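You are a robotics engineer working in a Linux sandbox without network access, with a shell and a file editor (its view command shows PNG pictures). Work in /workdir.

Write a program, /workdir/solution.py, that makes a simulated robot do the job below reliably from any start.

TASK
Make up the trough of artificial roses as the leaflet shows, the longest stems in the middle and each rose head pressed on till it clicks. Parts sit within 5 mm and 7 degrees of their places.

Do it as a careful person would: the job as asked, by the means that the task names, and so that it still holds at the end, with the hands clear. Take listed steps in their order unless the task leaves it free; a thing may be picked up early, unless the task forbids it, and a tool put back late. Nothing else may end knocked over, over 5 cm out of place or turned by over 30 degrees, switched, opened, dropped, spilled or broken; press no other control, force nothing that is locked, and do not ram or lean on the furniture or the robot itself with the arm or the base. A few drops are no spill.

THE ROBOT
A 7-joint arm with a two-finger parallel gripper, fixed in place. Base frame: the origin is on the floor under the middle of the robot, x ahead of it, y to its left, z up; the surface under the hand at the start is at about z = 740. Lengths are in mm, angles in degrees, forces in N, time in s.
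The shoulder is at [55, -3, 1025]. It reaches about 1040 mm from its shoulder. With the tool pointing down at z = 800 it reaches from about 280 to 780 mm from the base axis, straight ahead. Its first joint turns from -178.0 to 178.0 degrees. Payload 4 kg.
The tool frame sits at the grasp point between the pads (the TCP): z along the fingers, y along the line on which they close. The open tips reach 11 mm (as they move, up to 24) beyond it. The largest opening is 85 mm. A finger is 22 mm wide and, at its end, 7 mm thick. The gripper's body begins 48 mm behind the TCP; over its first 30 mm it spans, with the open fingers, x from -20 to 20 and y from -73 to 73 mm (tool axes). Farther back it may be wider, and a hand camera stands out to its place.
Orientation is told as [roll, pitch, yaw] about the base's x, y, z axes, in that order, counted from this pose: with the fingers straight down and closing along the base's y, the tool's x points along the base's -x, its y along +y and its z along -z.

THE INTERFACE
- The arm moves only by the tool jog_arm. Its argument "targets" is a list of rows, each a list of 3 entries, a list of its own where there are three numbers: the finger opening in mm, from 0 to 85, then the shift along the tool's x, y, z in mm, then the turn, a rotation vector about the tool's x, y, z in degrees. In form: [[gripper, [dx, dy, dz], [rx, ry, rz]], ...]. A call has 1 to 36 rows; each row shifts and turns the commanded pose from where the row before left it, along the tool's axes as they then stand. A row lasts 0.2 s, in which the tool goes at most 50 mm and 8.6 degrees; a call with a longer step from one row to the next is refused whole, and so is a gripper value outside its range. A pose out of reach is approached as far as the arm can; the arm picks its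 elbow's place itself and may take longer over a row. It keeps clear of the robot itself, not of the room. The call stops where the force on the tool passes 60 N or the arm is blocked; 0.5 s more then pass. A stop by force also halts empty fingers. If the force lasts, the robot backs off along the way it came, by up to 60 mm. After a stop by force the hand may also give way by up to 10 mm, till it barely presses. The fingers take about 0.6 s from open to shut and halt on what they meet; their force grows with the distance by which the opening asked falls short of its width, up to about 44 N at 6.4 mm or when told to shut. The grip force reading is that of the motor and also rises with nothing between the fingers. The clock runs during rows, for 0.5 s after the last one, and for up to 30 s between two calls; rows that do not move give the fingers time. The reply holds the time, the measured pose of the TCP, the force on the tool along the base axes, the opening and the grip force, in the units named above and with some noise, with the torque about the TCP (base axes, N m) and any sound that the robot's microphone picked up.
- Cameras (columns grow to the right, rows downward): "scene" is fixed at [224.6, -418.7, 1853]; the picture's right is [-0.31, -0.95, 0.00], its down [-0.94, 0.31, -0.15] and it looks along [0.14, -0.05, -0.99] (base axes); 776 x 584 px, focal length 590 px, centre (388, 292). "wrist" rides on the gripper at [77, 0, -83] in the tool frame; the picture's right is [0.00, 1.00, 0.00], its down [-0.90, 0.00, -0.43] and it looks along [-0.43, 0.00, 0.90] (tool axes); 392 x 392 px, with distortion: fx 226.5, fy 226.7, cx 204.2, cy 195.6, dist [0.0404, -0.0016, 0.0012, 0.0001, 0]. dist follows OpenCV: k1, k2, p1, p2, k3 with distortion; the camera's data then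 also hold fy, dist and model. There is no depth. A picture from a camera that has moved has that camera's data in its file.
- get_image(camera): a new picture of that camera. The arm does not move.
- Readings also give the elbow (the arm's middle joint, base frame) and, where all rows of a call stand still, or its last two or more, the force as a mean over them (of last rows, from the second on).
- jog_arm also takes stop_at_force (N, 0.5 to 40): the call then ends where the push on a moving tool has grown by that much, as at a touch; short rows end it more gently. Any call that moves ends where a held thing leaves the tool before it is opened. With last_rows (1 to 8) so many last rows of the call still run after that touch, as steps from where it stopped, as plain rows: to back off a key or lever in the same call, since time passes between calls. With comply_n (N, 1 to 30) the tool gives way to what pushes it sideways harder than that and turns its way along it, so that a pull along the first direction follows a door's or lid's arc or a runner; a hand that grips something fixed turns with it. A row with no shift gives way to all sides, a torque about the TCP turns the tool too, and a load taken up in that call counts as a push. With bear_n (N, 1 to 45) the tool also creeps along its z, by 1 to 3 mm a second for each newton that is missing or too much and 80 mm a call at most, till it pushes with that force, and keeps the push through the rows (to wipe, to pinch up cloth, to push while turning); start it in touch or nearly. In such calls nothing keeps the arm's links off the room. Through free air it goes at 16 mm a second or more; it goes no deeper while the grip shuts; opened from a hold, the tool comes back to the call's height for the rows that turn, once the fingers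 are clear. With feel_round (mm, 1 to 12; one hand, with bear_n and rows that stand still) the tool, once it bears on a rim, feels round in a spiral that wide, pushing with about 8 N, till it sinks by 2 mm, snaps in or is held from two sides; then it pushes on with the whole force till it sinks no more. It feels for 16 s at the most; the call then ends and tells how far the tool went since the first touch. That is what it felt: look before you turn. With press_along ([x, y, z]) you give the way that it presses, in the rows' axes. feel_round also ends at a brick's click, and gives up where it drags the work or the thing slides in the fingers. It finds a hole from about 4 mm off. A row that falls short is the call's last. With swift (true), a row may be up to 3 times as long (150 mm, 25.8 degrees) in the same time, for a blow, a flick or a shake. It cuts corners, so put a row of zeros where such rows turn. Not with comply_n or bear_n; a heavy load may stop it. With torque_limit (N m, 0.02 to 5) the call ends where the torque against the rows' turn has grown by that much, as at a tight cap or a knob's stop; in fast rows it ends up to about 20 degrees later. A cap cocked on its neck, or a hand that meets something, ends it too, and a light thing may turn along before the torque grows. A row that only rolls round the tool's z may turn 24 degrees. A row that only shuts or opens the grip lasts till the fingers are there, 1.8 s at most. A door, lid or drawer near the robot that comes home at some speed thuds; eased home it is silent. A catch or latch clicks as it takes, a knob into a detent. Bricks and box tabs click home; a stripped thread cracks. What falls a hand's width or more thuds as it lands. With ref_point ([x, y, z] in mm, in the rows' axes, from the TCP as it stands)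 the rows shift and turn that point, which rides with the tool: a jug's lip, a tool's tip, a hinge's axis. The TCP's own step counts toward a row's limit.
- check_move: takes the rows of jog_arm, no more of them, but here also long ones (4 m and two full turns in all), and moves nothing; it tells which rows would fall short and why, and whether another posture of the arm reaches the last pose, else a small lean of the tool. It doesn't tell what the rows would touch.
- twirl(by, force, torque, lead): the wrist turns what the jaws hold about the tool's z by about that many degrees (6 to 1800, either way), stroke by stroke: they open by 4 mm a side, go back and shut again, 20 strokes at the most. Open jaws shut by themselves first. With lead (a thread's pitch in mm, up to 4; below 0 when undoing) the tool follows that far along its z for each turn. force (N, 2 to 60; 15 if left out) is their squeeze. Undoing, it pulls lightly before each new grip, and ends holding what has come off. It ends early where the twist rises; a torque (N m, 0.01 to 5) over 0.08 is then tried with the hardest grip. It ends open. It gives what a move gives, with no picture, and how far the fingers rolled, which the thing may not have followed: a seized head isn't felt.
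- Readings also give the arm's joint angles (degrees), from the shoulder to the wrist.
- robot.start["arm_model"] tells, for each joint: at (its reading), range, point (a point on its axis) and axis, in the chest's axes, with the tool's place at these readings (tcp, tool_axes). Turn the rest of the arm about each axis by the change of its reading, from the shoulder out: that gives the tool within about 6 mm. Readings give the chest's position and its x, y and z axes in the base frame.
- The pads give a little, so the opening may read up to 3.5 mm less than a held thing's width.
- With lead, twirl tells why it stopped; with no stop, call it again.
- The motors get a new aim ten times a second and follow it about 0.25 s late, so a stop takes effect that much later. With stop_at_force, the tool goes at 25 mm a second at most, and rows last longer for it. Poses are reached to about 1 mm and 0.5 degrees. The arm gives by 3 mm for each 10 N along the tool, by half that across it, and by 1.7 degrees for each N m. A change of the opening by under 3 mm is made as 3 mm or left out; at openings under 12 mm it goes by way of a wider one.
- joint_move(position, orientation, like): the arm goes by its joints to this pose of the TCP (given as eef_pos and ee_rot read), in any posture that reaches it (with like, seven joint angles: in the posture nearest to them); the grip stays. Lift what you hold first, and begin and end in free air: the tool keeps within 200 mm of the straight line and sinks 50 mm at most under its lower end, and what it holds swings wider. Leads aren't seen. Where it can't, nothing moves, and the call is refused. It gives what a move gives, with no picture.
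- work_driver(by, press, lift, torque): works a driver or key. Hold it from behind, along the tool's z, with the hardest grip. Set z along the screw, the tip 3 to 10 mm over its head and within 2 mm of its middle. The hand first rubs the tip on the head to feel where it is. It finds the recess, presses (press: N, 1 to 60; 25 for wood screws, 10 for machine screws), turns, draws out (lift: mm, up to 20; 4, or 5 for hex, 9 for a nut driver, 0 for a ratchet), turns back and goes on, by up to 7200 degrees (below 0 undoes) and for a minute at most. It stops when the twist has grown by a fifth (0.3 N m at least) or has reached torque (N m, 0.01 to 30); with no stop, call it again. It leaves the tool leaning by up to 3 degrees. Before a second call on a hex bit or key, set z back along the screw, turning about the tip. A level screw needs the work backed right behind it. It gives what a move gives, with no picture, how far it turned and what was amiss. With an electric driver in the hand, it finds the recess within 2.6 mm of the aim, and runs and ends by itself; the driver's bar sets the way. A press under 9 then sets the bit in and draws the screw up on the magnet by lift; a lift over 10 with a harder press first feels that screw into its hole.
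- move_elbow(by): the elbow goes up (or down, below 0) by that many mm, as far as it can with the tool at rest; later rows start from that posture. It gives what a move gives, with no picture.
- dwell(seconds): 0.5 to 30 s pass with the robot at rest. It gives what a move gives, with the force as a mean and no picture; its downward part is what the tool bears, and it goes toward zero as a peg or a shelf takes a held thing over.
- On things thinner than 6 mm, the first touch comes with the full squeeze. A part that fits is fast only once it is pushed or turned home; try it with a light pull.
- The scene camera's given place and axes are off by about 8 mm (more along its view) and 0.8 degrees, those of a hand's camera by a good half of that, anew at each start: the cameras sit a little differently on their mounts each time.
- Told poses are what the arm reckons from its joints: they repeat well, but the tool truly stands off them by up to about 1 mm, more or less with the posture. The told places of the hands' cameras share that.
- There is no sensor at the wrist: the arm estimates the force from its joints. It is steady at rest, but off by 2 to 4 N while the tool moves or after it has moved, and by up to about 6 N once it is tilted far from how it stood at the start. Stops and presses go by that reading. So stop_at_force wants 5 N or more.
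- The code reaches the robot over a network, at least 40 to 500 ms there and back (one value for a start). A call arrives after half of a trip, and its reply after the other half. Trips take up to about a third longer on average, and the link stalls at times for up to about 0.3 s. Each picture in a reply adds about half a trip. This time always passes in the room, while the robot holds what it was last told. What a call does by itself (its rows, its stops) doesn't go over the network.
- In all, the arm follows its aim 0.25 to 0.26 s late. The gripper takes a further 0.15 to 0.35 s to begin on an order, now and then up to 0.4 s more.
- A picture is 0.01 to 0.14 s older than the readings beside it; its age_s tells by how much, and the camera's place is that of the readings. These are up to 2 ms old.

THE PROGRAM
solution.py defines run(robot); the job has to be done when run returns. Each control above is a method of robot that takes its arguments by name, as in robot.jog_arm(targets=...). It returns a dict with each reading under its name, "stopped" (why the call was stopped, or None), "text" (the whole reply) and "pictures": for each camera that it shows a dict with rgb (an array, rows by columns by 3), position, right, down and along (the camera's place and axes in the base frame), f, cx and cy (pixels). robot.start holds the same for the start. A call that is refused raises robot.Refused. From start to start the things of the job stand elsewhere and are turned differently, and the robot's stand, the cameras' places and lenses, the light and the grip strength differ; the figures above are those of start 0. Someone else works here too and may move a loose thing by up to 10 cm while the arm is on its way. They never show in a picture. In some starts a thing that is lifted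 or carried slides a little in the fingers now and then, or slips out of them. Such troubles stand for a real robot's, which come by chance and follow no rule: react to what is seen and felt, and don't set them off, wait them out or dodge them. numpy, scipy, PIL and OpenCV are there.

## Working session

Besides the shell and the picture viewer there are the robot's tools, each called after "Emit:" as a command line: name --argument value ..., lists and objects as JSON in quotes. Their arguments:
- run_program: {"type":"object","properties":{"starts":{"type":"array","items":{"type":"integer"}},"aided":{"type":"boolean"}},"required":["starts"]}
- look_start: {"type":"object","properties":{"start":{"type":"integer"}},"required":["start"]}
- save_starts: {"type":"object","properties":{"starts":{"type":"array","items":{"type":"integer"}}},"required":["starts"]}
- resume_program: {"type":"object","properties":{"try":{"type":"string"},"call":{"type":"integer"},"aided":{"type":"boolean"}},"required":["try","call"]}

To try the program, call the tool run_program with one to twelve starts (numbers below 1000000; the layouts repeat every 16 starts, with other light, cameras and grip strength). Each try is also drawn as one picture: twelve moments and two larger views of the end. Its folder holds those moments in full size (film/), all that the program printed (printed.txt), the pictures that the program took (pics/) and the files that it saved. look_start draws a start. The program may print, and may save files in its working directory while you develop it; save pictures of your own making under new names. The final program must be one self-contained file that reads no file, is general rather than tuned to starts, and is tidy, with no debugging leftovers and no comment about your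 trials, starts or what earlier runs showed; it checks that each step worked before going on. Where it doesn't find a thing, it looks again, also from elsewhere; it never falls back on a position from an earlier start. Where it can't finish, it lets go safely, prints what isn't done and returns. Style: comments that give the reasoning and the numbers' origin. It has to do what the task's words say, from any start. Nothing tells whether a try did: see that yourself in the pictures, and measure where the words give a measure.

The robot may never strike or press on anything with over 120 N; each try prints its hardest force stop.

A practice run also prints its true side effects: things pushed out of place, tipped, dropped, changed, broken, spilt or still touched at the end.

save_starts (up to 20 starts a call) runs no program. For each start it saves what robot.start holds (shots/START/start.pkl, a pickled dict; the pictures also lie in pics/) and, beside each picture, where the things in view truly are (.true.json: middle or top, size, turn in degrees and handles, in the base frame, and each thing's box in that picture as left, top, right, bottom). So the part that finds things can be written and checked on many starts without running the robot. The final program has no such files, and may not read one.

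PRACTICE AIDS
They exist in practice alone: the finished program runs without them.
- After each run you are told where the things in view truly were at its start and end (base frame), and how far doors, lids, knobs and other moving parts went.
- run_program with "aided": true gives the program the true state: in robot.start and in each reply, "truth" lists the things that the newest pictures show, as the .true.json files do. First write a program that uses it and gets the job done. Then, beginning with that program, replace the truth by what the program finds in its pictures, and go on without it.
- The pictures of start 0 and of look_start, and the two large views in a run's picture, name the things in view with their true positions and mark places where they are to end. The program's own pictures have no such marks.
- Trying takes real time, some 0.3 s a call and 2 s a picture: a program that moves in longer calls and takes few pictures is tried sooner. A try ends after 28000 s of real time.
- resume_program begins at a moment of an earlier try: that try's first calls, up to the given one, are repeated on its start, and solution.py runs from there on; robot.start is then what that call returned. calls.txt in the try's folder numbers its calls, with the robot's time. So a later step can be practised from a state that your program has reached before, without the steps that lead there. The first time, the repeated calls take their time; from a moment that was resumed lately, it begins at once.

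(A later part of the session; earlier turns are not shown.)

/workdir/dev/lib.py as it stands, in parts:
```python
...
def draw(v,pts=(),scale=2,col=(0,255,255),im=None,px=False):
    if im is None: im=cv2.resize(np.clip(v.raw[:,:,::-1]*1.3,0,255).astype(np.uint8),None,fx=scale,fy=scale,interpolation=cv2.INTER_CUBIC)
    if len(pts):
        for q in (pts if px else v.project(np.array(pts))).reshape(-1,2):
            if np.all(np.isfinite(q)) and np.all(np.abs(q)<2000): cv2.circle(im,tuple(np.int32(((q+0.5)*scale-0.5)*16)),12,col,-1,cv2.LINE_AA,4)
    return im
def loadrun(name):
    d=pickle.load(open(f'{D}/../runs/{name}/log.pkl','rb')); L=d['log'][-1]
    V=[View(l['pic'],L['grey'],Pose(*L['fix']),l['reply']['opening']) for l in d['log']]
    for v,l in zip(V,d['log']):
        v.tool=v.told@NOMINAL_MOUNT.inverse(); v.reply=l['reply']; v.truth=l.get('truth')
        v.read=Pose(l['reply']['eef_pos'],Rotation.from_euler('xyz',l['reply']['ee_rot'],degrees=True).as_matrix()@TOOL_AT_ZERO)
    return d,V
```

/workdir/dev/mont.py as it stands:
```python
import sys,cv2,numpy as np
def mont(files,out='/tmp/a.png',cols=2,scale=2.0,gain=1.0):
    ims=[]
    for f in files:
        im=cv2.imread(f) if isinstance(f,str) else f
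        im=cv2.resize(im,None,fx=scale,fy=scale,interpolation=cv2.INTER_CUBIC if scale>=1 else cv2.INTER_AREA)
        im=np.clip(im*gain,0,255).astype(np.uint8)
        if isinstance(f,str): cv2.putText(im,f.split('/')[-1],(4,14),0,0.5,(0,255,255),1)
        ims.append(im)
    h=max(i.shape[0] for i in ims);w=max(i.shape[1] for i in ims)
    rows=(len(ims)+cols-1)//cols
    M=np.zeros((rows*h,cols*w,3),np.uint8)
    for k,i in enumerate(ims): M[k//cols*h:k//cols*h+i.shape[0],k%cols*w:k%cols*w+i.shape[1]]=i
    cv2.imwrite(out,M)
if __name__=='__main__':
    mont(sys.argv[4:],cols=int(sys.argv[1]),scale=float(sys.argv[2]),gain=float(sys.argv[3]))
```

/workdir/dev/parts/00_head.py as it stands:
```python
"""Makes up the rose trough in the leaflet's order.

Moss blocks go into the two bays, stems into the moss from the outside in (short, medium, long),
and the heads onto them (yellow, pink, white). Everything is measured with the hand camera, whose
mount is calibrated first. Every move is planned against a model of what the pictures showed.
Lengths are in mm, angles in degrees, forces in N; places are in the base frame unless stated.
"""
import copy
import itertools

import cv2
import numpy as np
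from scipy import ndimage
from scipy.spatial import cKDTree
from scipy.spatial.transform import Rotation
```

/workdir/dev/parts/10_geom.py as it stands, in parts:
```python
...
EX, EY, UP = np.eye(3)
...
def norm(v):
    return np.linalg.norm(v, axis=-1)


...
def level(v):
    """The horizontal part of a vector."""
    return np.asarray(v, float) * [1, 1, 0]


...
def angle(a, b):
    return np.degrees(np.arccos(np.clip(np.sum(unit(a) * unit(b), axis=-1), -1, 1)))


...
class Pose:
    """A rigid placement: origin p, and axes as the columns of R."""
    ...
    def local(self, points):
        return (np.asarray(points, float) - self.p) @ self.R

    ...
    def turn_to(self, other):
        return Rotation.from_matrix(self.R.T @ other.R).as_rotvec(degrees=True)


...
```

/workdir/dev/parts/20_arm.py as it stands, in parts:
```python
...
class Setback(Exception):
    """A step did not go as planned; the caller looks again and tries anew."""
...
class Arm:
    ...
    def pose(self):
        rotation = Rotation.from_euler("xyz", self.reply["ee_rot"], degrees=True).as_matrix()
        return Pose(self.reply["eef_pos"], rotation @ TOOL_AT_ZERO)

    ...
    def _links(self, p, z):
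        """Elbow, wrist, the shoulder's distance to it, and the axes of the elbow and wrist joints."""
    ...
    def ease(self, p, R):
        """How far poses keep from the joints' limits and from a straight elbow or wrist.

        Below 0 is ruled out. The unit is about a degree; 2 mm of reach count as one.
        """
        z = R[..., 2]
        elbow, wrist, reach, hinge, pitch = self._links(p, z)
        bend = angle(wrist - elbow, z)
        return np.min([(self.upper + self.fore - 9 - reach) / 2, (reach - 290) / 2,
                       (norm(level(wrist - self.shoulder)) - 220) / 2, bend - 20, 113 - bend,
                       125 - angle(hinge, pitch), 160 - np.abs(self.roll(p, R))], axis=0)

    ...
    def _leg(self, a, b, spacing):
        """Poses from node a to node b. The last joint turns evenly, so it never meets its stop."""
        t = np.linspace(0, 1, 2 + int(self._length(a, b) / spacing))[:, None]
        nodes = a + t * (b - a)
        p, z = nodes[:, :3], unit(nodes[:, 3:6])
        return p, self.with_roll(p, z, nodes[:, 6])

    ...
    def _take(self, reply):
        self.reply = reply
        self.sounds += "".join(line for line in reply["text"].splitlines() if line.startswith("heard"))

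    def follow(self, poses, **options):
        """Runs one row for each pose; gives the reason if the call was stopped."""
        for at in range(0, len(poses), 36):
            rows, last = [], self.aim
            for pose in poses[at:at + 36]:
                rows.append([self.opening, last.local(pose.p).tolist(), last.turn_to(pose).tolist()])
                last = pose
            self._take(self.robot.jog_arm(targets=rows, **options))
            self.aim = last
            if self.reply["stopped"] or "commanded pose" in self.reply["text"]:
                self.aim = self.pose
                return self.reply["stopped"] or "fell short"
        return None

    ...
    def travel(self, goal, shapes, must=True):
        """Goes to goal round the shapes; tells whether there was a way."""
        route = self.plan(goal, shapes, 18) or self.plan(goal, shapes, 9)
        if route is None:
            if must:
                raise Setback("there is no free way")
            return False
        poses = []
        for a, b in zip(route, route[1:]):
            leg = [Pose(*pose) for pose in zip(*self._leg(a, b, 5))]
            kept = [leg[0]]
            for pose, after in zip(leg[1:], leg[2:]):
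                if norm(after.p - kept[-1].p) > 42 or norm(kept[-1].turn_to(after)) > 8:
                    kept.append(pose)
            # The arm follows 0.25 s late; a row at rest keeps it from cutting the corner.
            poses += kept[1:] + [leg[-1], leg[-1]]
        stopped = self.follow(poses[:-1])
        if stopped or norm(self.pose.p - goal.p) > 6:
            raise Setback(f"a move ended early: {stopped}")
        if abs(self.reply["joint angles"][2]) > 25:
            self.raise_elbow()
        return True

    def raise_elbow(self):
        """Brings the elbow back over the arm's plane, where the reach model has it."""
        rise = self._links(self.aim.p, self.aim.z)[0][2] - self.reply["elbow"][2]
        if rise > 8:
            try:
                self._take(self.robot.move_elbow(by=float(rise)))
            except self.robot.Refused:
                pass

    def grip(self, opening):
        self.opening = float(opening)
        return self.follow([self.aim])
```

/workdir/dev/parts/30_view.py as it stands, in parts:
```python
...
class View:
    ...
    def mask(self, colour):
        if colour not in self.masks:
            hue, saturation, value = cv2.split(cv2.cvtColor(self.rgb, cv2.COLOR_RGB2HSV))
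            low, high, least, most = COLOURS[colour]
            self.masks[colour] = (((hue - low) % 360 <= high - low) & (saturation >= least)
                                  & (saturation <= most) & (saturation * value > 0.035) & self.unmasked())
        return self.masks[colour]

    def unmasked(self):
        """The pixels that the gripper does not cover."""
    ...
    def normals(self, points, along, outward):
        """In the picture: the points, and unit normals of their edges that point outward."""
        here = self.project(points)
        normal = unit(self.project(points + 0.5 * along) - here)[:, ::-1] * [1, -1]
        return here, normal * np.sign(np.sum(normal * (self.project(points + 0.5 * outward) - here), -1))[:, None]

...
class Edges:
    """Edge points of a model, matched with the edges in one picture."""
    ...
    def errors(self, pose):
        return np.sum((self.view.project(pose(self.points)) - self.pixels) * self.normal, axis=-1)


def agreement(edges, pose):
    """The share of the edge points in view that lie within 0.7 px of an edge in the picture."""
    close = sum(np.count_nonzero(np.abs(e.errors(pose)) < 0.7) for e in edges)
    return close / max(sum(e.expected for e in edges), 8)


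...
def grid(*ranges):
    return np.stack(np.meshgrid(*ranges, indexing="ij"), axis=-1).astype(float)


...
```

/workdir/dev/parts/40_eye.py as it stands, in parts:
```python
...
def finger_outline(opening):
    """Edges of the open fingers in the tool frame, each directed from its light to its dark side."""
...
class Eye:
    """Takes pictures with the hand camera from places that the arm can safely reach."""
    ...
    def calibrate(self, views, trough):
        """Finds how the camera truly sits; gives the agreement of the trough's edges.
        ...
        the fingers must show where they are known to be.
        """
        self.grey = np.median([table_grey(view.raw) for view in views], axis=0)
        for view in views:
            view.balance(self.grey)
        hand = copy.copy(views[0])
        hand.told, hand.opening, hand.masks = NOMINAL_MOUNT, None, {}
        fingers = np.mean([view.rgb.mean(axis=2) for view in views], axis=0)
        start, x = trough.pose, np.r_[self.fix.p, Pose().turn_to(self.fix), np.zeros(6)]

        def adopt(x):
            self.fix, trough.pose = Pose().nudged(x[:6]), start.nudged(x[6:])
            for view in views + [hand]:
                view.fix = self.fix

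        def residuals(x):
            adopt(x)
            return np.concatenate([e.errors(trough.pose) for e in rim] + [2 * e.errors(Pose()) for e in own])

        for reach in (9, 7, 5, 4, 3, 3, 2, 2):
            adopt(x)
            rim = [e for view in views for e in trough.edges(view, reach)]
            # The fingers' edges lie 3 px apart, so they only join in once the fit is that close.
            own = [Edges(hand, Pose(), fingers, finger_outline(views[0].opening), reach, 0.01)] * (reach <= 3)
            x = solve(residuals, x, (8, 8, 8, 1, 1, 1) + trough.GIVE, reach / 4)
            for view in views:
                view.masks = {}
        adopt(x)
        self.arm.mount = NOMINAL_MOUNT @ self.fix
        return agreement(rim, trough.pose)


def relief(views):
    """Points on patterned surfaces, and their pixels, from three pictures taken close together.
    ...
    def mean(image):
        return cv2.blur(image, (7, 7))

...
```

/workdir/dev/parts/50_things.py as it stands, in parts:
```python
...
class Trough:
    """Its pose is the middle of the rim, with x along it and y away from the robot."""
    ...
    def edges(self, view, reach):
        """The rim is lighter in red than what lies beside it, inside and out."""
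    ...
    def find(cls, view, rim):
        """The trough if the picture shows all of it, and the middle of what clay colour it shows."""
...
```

```bash
cd /workdir; cat > /tmp/m.py <<'E'
import sys,time; sys.path.insert(0,'/workdir/dev')
from lib import *
class A: pass
ims=[]
for s in (9,13,5):
    d,V=loadrun(f'010_start{s}'); o=len(V)-21
    for name,idx in (('high',range(0,10)),('all',list(range(0,10))+[15,16,17]),('close',[15,16,17]),('mix',[1,4,7,15,16,17])):
        vs=[V[o+i] for i in idx]
        for v in V: v.fix=Pose(); v.masks={}
        tr,g=Trough.find(V[o],795); e=Eye(None,A()); a=e.calibrate(vs,tr)
        hand=copy.copy(vs[0]); hand.told,hand.opening,hand.masks=NOMINAL_MOUNT,None,{}
        im=np.mean([v.rgb.mean(2) for v in vs],0)
        own=Edges(hand,Pose(),im,finger_outline(vs[0].opening),2,0.01)
        print(s,name,round(a,2),'fing',round(agreement([own],Pose()),2),own.errors(Pose()).std().round(2),e.fix.p.round(1),Pose().turn_to(e.fix).round(2),tr.pose.p.round(1),[float(np.sqrt(np.median(tr.edges(v,2)[0].errors(tr.pose)**2)).round(2)) for v in vs])
        if name in('high','all') and s!=5:
            hand.raw=np.uint8(np.clip(np.dstack([im]*3)*400,0,255)); ims.append(draw(hand,finger_outline(vs[0].opening)[0],scale=4)[880:1440,60:600])
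mont(ims,cols=4,scale=0.8)
E
python3 /tmp/m.py
```

```text
9 high 0.97 fing 0.07 0.88 [ 0.2 -6.1 -2.8] [-0.33  0.59 -0.13] [ 380.6 -521.2  793.9] [0.09, 0.15, 0.05, 0.1, 0.12, 0.12, 0.26, 0.36, 0.33, 0.05]
9 all 0.94 fing 1.0 0.1 [ 3.3 -5.4 -2.1] [-0.19  0.28 -0.27] [ 380.2 -521.5  794.5] [0.16, 0.09, 0.07, 0.11, 0.11, 0.16, 0.3, 0.4, 0.49, 0.06, 0.12, 0.16, 0.1]
9 close 0.95 fing 1.0 0.08 [ 3.  -5.4 -2.2] [-0.18  0.38 -0.33] [ 379.6 -522.   795. ] [0.13, 0.13, 0.1]
9 mix 0.96 fing 1.0 0.07 [ 2.7 -5.2 -2.2] [-0.1   0.53 -0.39] [ 379.5 -522.6  795. ] [0.08, 0.11, 0.17, 0.17, 0.13, 0.12]
13 high 0.98 fing 1.0 0.13 [ 3.6  4.5 -3.2] [-0.2   0.19 -0.45] [ 450.6 -381.6  795.1] [0.09, 0.07, 0.28, 0.11, 0.08, 0.08, 0.09, 0.14, 0.1, 0.08]
13 all 0.93 fing 1.0 0.12 [ 3.2  4.2 -3.1] [-0.34  0.36 -0.54] [ 449.4 -381.7  794.4] [0.1, 0.13, 0.22, 0.23, 0.08, 0.08, 0.15, 0.08, 0.09, 0.14, 0.11, 0.13, 0.57]
13 close 0.97 fing 0.04 0.29 [ 9.7  3.9 -2.9] [-0.1  -0.24 -0.67] [ 449.6 -384.1  795.3] [0.27, 0.16, 0.13]
13 mix 0.96 fing 0.01 0.97 [ 8.9  3.9 -3. ] [-0.2  -0.06 -0.93] [ 449.3 -383.6  795.1] [0.09, 0.14, 0.1, 0.26, 0.12, 0.1]
5 high 0.98 fing 1.0 0.11 [-1.7  1.7 -0.4] [ 0.34  0.03 -0.19] [ 380.2 -520.4  794.1] [0.23, 0.13, 0.14, 0.13, 0.08, 0.15, 0.08, 0.12, 0.07, 0.11]
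5 all 0.98 fing 1.0 0.14 [-1.7  1.6 -0.3] [ 0.31  0.05 -0.21] [ 379.9 -520.1  794.3] [0.22, 0.13, 0.12, 0.14, 0.07, 0.14, 0.11, 0.09, 0.07, 0.19, 0.44, 0.1, 0.13]
5 close 0.98 fing 1.0 0.13 [-1.2  1.4 -0.3] [ 0.16 -0.14 -0.05] [ 379.9 -519.3  793.8] [0.27, 0.13, 0.15]
5 mix 0.99 fing 1.0 0.14 [-1.3  1.5 -0.3] [ 0.21 -0.13 -0.13] [ 380.2 -519.4  793.8] [0.12, 0.09, 0.07, 0.31, 0.12, 0.12]
```

View /tmp/a.png

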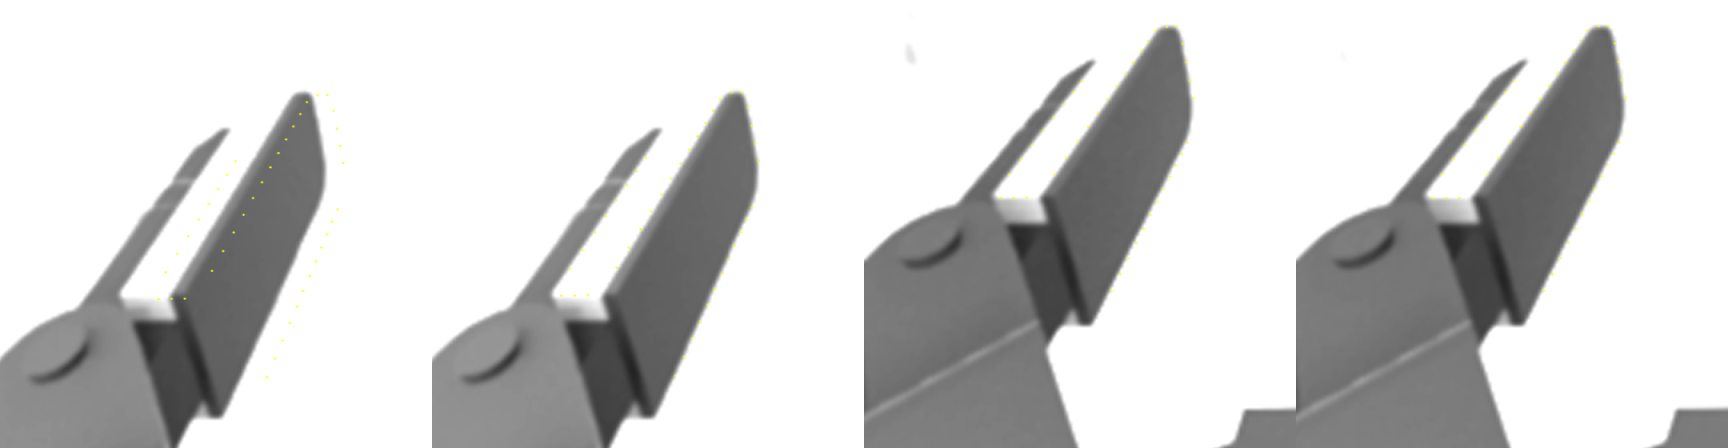

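```bash
cd /workdir; python3 - <<'E'
p='dev/parts/40_eye.py'; s=open(p).read()
s=s.replace('''        start, x = trough.pose, np.r_[self.fix.p, Pose().turn_to(self.fix), np.zeros(6)]
''','''        outline = finger_outline(views[0].opening)
        # The camera may sit 10 mm off, 20 px at the fingers: first try every shift, in steps of 1 mm.
        hand.fix, shifts = Pose(), grid(*[np.arange(-16, 17)] * 3).reshape(-1, 1, 3)
        normal = hand.normals(*outline)[1]
        pixels = hand.pixels(NOMINAL_MOUNT.local(outline[0]) - shifts)
        fall = hand.at(fingers, pixels - normal) - hand.at(fingers, pixels + normal)
        start, x = trough.pose, np.r_[shifts[np.clip(fall, -0.05, 0.05).sum(axis=1).argmax(), 0], np.zeros(9)]
''').replace('''[2 * e.errors(Pose()) for e in own])''','''[3 * own.errors(Pose())])''').replace('''            # The fingers' edges lie 3 px apart, so they only join in once the fit is that close.
            own = [Edges(hand, Pose(), fingers, finger_outline(views[0].opening), reach, 0.01)] * (reach <= 3)
''','''            own = Edges(hand, Pose(), fingers, outline, 2.5, 0.01)
''').replace("return agreement(rim, trough.pose)","return min(agreement(rim, trough.pose), agreement([own], Pose()))")
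open(p,'w').write(s)
p='dev/parts/20_arm.py'; s=open(p).read()
s=s.replace('''        """How far poses keep from the joints' limits and from a straight elbow or wrist.

        Below 0 is ruled out. The unit is about a degree; 2 mm of reach count as one.
        """''','''        """How far poses keep from the joints' limits and from postures in which joints race.

        Those are a straight elbow or wrist and an upright upper arm. Below 0 is ruled out. The
        unit is about a degree; 2 mm of reach count as one.
        """''').replace('''        return np.min([(self.upper + self.fore - 9 - reach) / 2, (reach - 290) / 2,
                       (norm(level(wrist - self.shoulder)) - 220) / 2, bend - 20, 113 - bend,
''','''        lean = 90 - angle(elbow - self.shoulder, level(wrist - self.shoulder))
        return np.min([(self.upper + self.fore - 9 - reach) / 2, (reach - 290) / 2, lean - 7,
                       (norm(level(wrist - self.shoulder)) - 220) / 2, bend - 22, 113 - bend,
''')
i=s.index("        poses = []\n        for a, b in zip(route")
j=s.index("    def grip(self")
s=s[:i]+'''        poses = []
        for a, b in zip(route, route[1:]):
            leg = [Pose(*pose) for pose in zip(*self._leg(a, b, 5))]
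            kept = [leg[0]]
            for pose, after in zip(leg[1:], leg[2:]):
                if norm(after.p - kept[-1].p) > 42 or norm(kept[-1].turn_to(after)) > 8:
                    kept.append(pose)
            # The arm follows 0.25 s late; a row at rest keeps it from cutting the corner.
            poses += kept[1:] + [leg[-1], leg[-1]]
        poses.pop()
        # The elbow swings out as the wrist goes round the base, so it is raised every 30 degrees.
        wrists = np.array([level(pose.p - self.hand * pose.z - self.shoulder) for pose in [self.aim] + poses])
        swing = np.cumsum(angle(wrists[:-1], wrists[1:]))
        stage = np.floor(swing / (swing[-1] + 0.01) * np.ceil(swing[-1] / 30))
        for k in np.unique(stage):
            stopped = self.follow([pose for pose, s in zip(poses, stage) if s == k])
            self.raise_elbow()
            if stopped:
                raise Setback(f"a move ended early: {stopped}")
        return True

    def raise_elbow(self):
        """Brings the elbow back over the arm's plane, where the reach model has it."""
        if norm(self._links(self.aim.p, self.aim.z)[0] - self.reply["elbow"]) > 35:
            with contextlib.suppress(self.robot.Refused):
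                self._take(self.robot.move_elbow(by=150.0))

'''+s[j:]
s=s.replace('''"commanded pose" in self.reply["text"]''','''"out of reach" in self.reply["text"]''')
open(p,'w').write(s)
p='dev/parts/00_head.py'; s=open(p).read()
s=s.replace('import copy','import contextlib\nimport copy'); open(p,'w').write(s)
E
grep -rh "commanded pose" runs/*/printed.txt | sort | uniq -c | head -5
python3 /tmp/m.py | cut -c1-110
cat > /tmp/m2.py <<'E'
import sys,time; sys.path.insert(0,'/workdir/dev')
from lib import *
class A: pass
ims=[]
for s in (4,9,13,3):
    d,V=loadrun(f'010_start{s}'); o=len(V)-21
    tr,g=Trough.find(V[o],795); e=Eye(None,A()); a=e.calibrate(V[o:o+10],tr); K=Pose(level(tr.pose.p)+740*UP,tr.pose.R)
    t=time.time(); P=np.vstack([relief(V[o+i:o+i+3])[0] for i in (1,4,7)]); L=K.local(P); print(s,len(P),time.time()-t)
    im=np.zeros((500,620,3),np.uint8); L=L[np.argsort(L[:,2])]
    col=cv2.applyColorMap(np.uint8(np.clip(L[:,2]/300*255+20,0,255))[:,None],cv2.COLORMAP_JET)[:,0]
    for q,c in zip(L,col):
        if q[2]>-20: cv2.circle(im,(int(q[0]/2+300),int(300-q[1]/2)),1,c.tolist(),-1)
    ims.append(im)
mont(ims,cols=2,scale=1.2)
E
python3 /tmp/m2.py
```

```text
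      1   | clock: 22.5 eef_pos: [378.7, -451.4, 830.8] ee_rot: [-0.1, 0.4, 45.1] force: [-1.4, -0.1, 2.8] wrist_torque: [-0.02, -0.27, 0.07] opening: 0.0 grip_force: 33.5 stopped in row 8: the force on the tool changed by as much as was asked; the commanded pose now lies on the row's line, as far along as the tool got
      1   | clock: 48.6 eef_pos: [361.5, -469.9, 884.8] ee_rot: [-0.1, -0.2, 45.1] force: [-0.1, 0.6, 5.5] wrist_torque: [-0.01, 0.11, 0.08] opening: 6.8 grip_force: 40.8 stopped in row 7: the force on the tool changed by as much as was asked; the commanded pose now lies on the row's line, as far along as the tool got
      1   | clock: 74.2 eef_pos: [357.8, -465.7, 891.0] ee_rot: [1.0, -0.3, 44.9] force: [1.3, -1.2, 6.2] wrist_torque: [0.2, 0.3, 0.03] opening: 43.5 grip_force: 29.1 stops so far: 1, the hardest at 60 N stopped in row 8: the force on the tool passed its limit at 60 N (the readings are from after the stop); the commanded pose is now the measured one
      1 go [ 360.9 -469.   870. ] err [ 0.6 -0.9 14.8] [ 0.1 -0.2  0.1] stopped in row 7: the force on the tool changed by as much as was asked; the commanded pose now lies on the row's line, as far along as the tool got F [-0.1, 0.6, 5.5] op 6.8 j [-61.4, 41.9, -7.1, 75.8, 5.0, 62.5, -81.1] t 48.6 5.7
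      1 go [ 360.9 -469.   905. ] err [ -3.1   3.3 -14. ] [ 0.9  0.5 -0.1] stopped in row 8: the force on the tool passed its limit at 60 N (the readings are from after the stop); the commanded pose is now the measured one F [1.3, -1.2, 6.2] op 43.5 j [-60.6, 41.5, -5.5, 75.2, 3.9, 64.6, -80.3] t 74.2 6.1
9 high 0.96 fing 1.0 0.08 [ 3.1 -5.4 -2.2] [-0.2   0.35 -0.31] [ 380.2 -521.7  793.3] [0.09, 0.11, 0.05, 0.07,
9 all 0.94 fing 1.0 0.09 [ 3.2 -5.4 -2.1] [-0.19  0.29 -0.28] [ 380.2 -521.5  794.5] [0.17, 0.09, 0.08, 0.11, 
9 close 0.95 fing 1.0 0.08 [ 3.  -5.4 -2.2] [-0.18  0.4  -0.33] [ 379.5 -522.1  795. ] [0.13, 0.13, 0.1]
9 mix 0.96 fing 1.0 0.07 [ 2.7 -5.2 -2.2] [-0.1   0.52 -0.39] [ 379.5 -522.5  795. ] [0.08, 0.11, 0.17, 0.17, 
13 high 0.98 fing 1.0 0.13 [ 3.6  4.5 -3.2] [-0.21  0.2  -0.45] [ 450.5 -381.6  795.1] [0.09, 0.07, 0.28, 0.11
13 all 0.93 fing 1.0 0.11 [ 3.2  4.2 -3.1] [-0.34  0.37 -0.55] [ 449.4 -381.8  794.3] [0.1, 0.13, 0.23, 0.23, 
13 close 0.89 fing 0.89 0.38 [ 3.3  4.5 -3.7] [-0.37  0.52 -0.08] [ 448.1 -382.5  795.2] [0.11, 0.19, 0.15]
13 mix 0.92 fing 1.0 0.1 [ 3.2  4.2 -3.1] [-0.38  0.36 -0.57] [ 449.3 -381.7  793.9] [0.1, 0.07, 0.05, 0.19, 0
5 high 0.98 fing 1.0 0.11 [-1.7  1.7 -0.4] [ 0.34  0.03 -0.19] [ 380.2 -520.4  794.1] [0.24, 0.13, 0.14, 0.13,
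5 all 0.98 fing 1.0 0.12 [-1.7  1.6 -0.3] [ 0.31  0.06 -0.21] [ 379.9 -520.1  794.3] [0.22, 0.13, 0.12, 0.14, 
5 close 0.98 fing 1.0 0.13 [-1.3  1.4 -0.3] [ 0.17 -0.12 -0.06] [ 379.9 -519.4  793.9] [0.27, 0.13, 0.15]
5 mix 0.98 fing 1.0 0.13 [-1.3  1.5 -0.3] [ 0.21 -0.12 -0.13] [ 380.1 -519.4  793.9] [0.12, 0.09, 0.07, 0.32, 
4 90848 2.3073253631591797
9 99822 2.1915783882141113
13 89491 2.269322633743286
3 86429 2.4535088539123535
```

View /tmp/a.png

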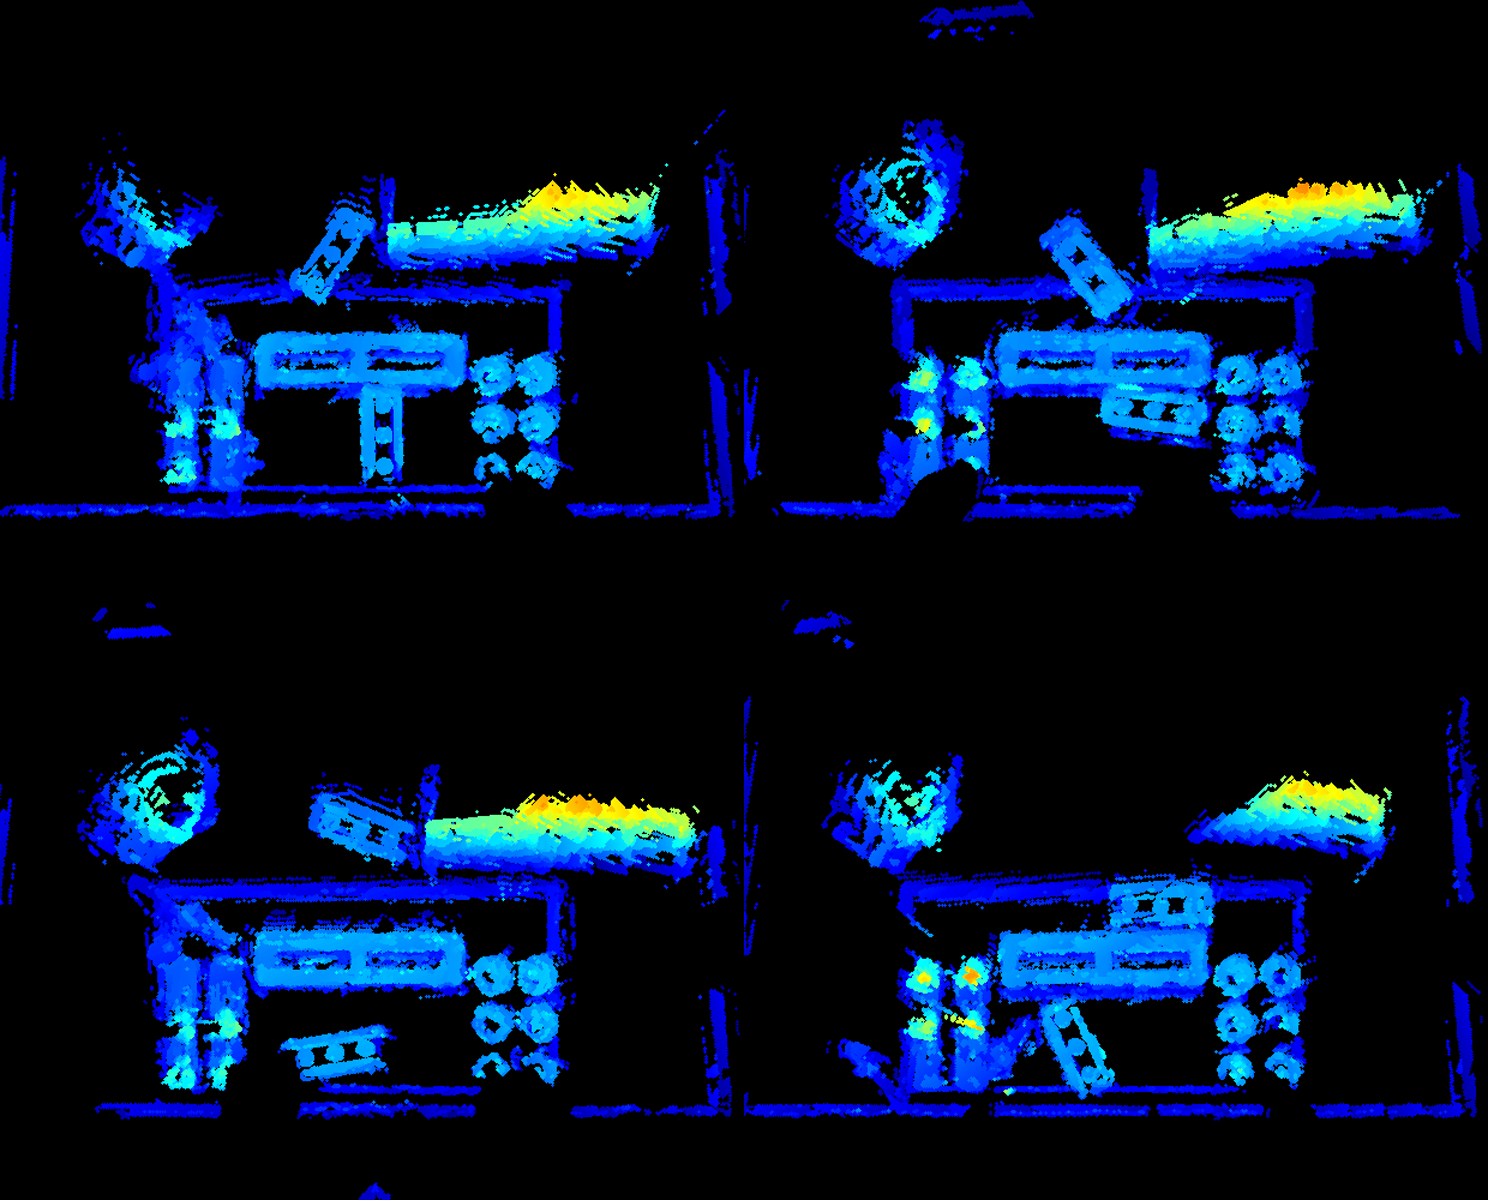

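```bash
cd /workdir; cat > /tmp/m.py <<'E'
import sys,time; sys.path.insert(0,'/workdir/dev')
from lib import *
ims=[]
for s,i in ((4,11),(5,12),(9,10),(13,13)):
    d,V=loadrun(f'010_start{s}'); o=len(V)-21; v=V[o+i]
    a=draw(v,scale=1); b=np.zeros_like(a)+60
    for c,col in (('moss',(0,160,160)),('stem',(0,255,0)),('wood',(120,170,220)),('clay',(0,0,255)),('yellow',(0,255,255)),('pink',(255,0,255))): b[v.mask(c)]=col
    b[~v.unmasked()]=0
    g=np.uint8(np.clip(v.greenness*600+80,0,255))
    ims+=[a,b,np.dstack([g]*3)]
mont([ims[k] for k in (0,3,6,9,1,4,7,10,2,5,8,11)],cols=4,scale=1.1)
E
python3 /tmp/m.py
```

```text
(no output)
```

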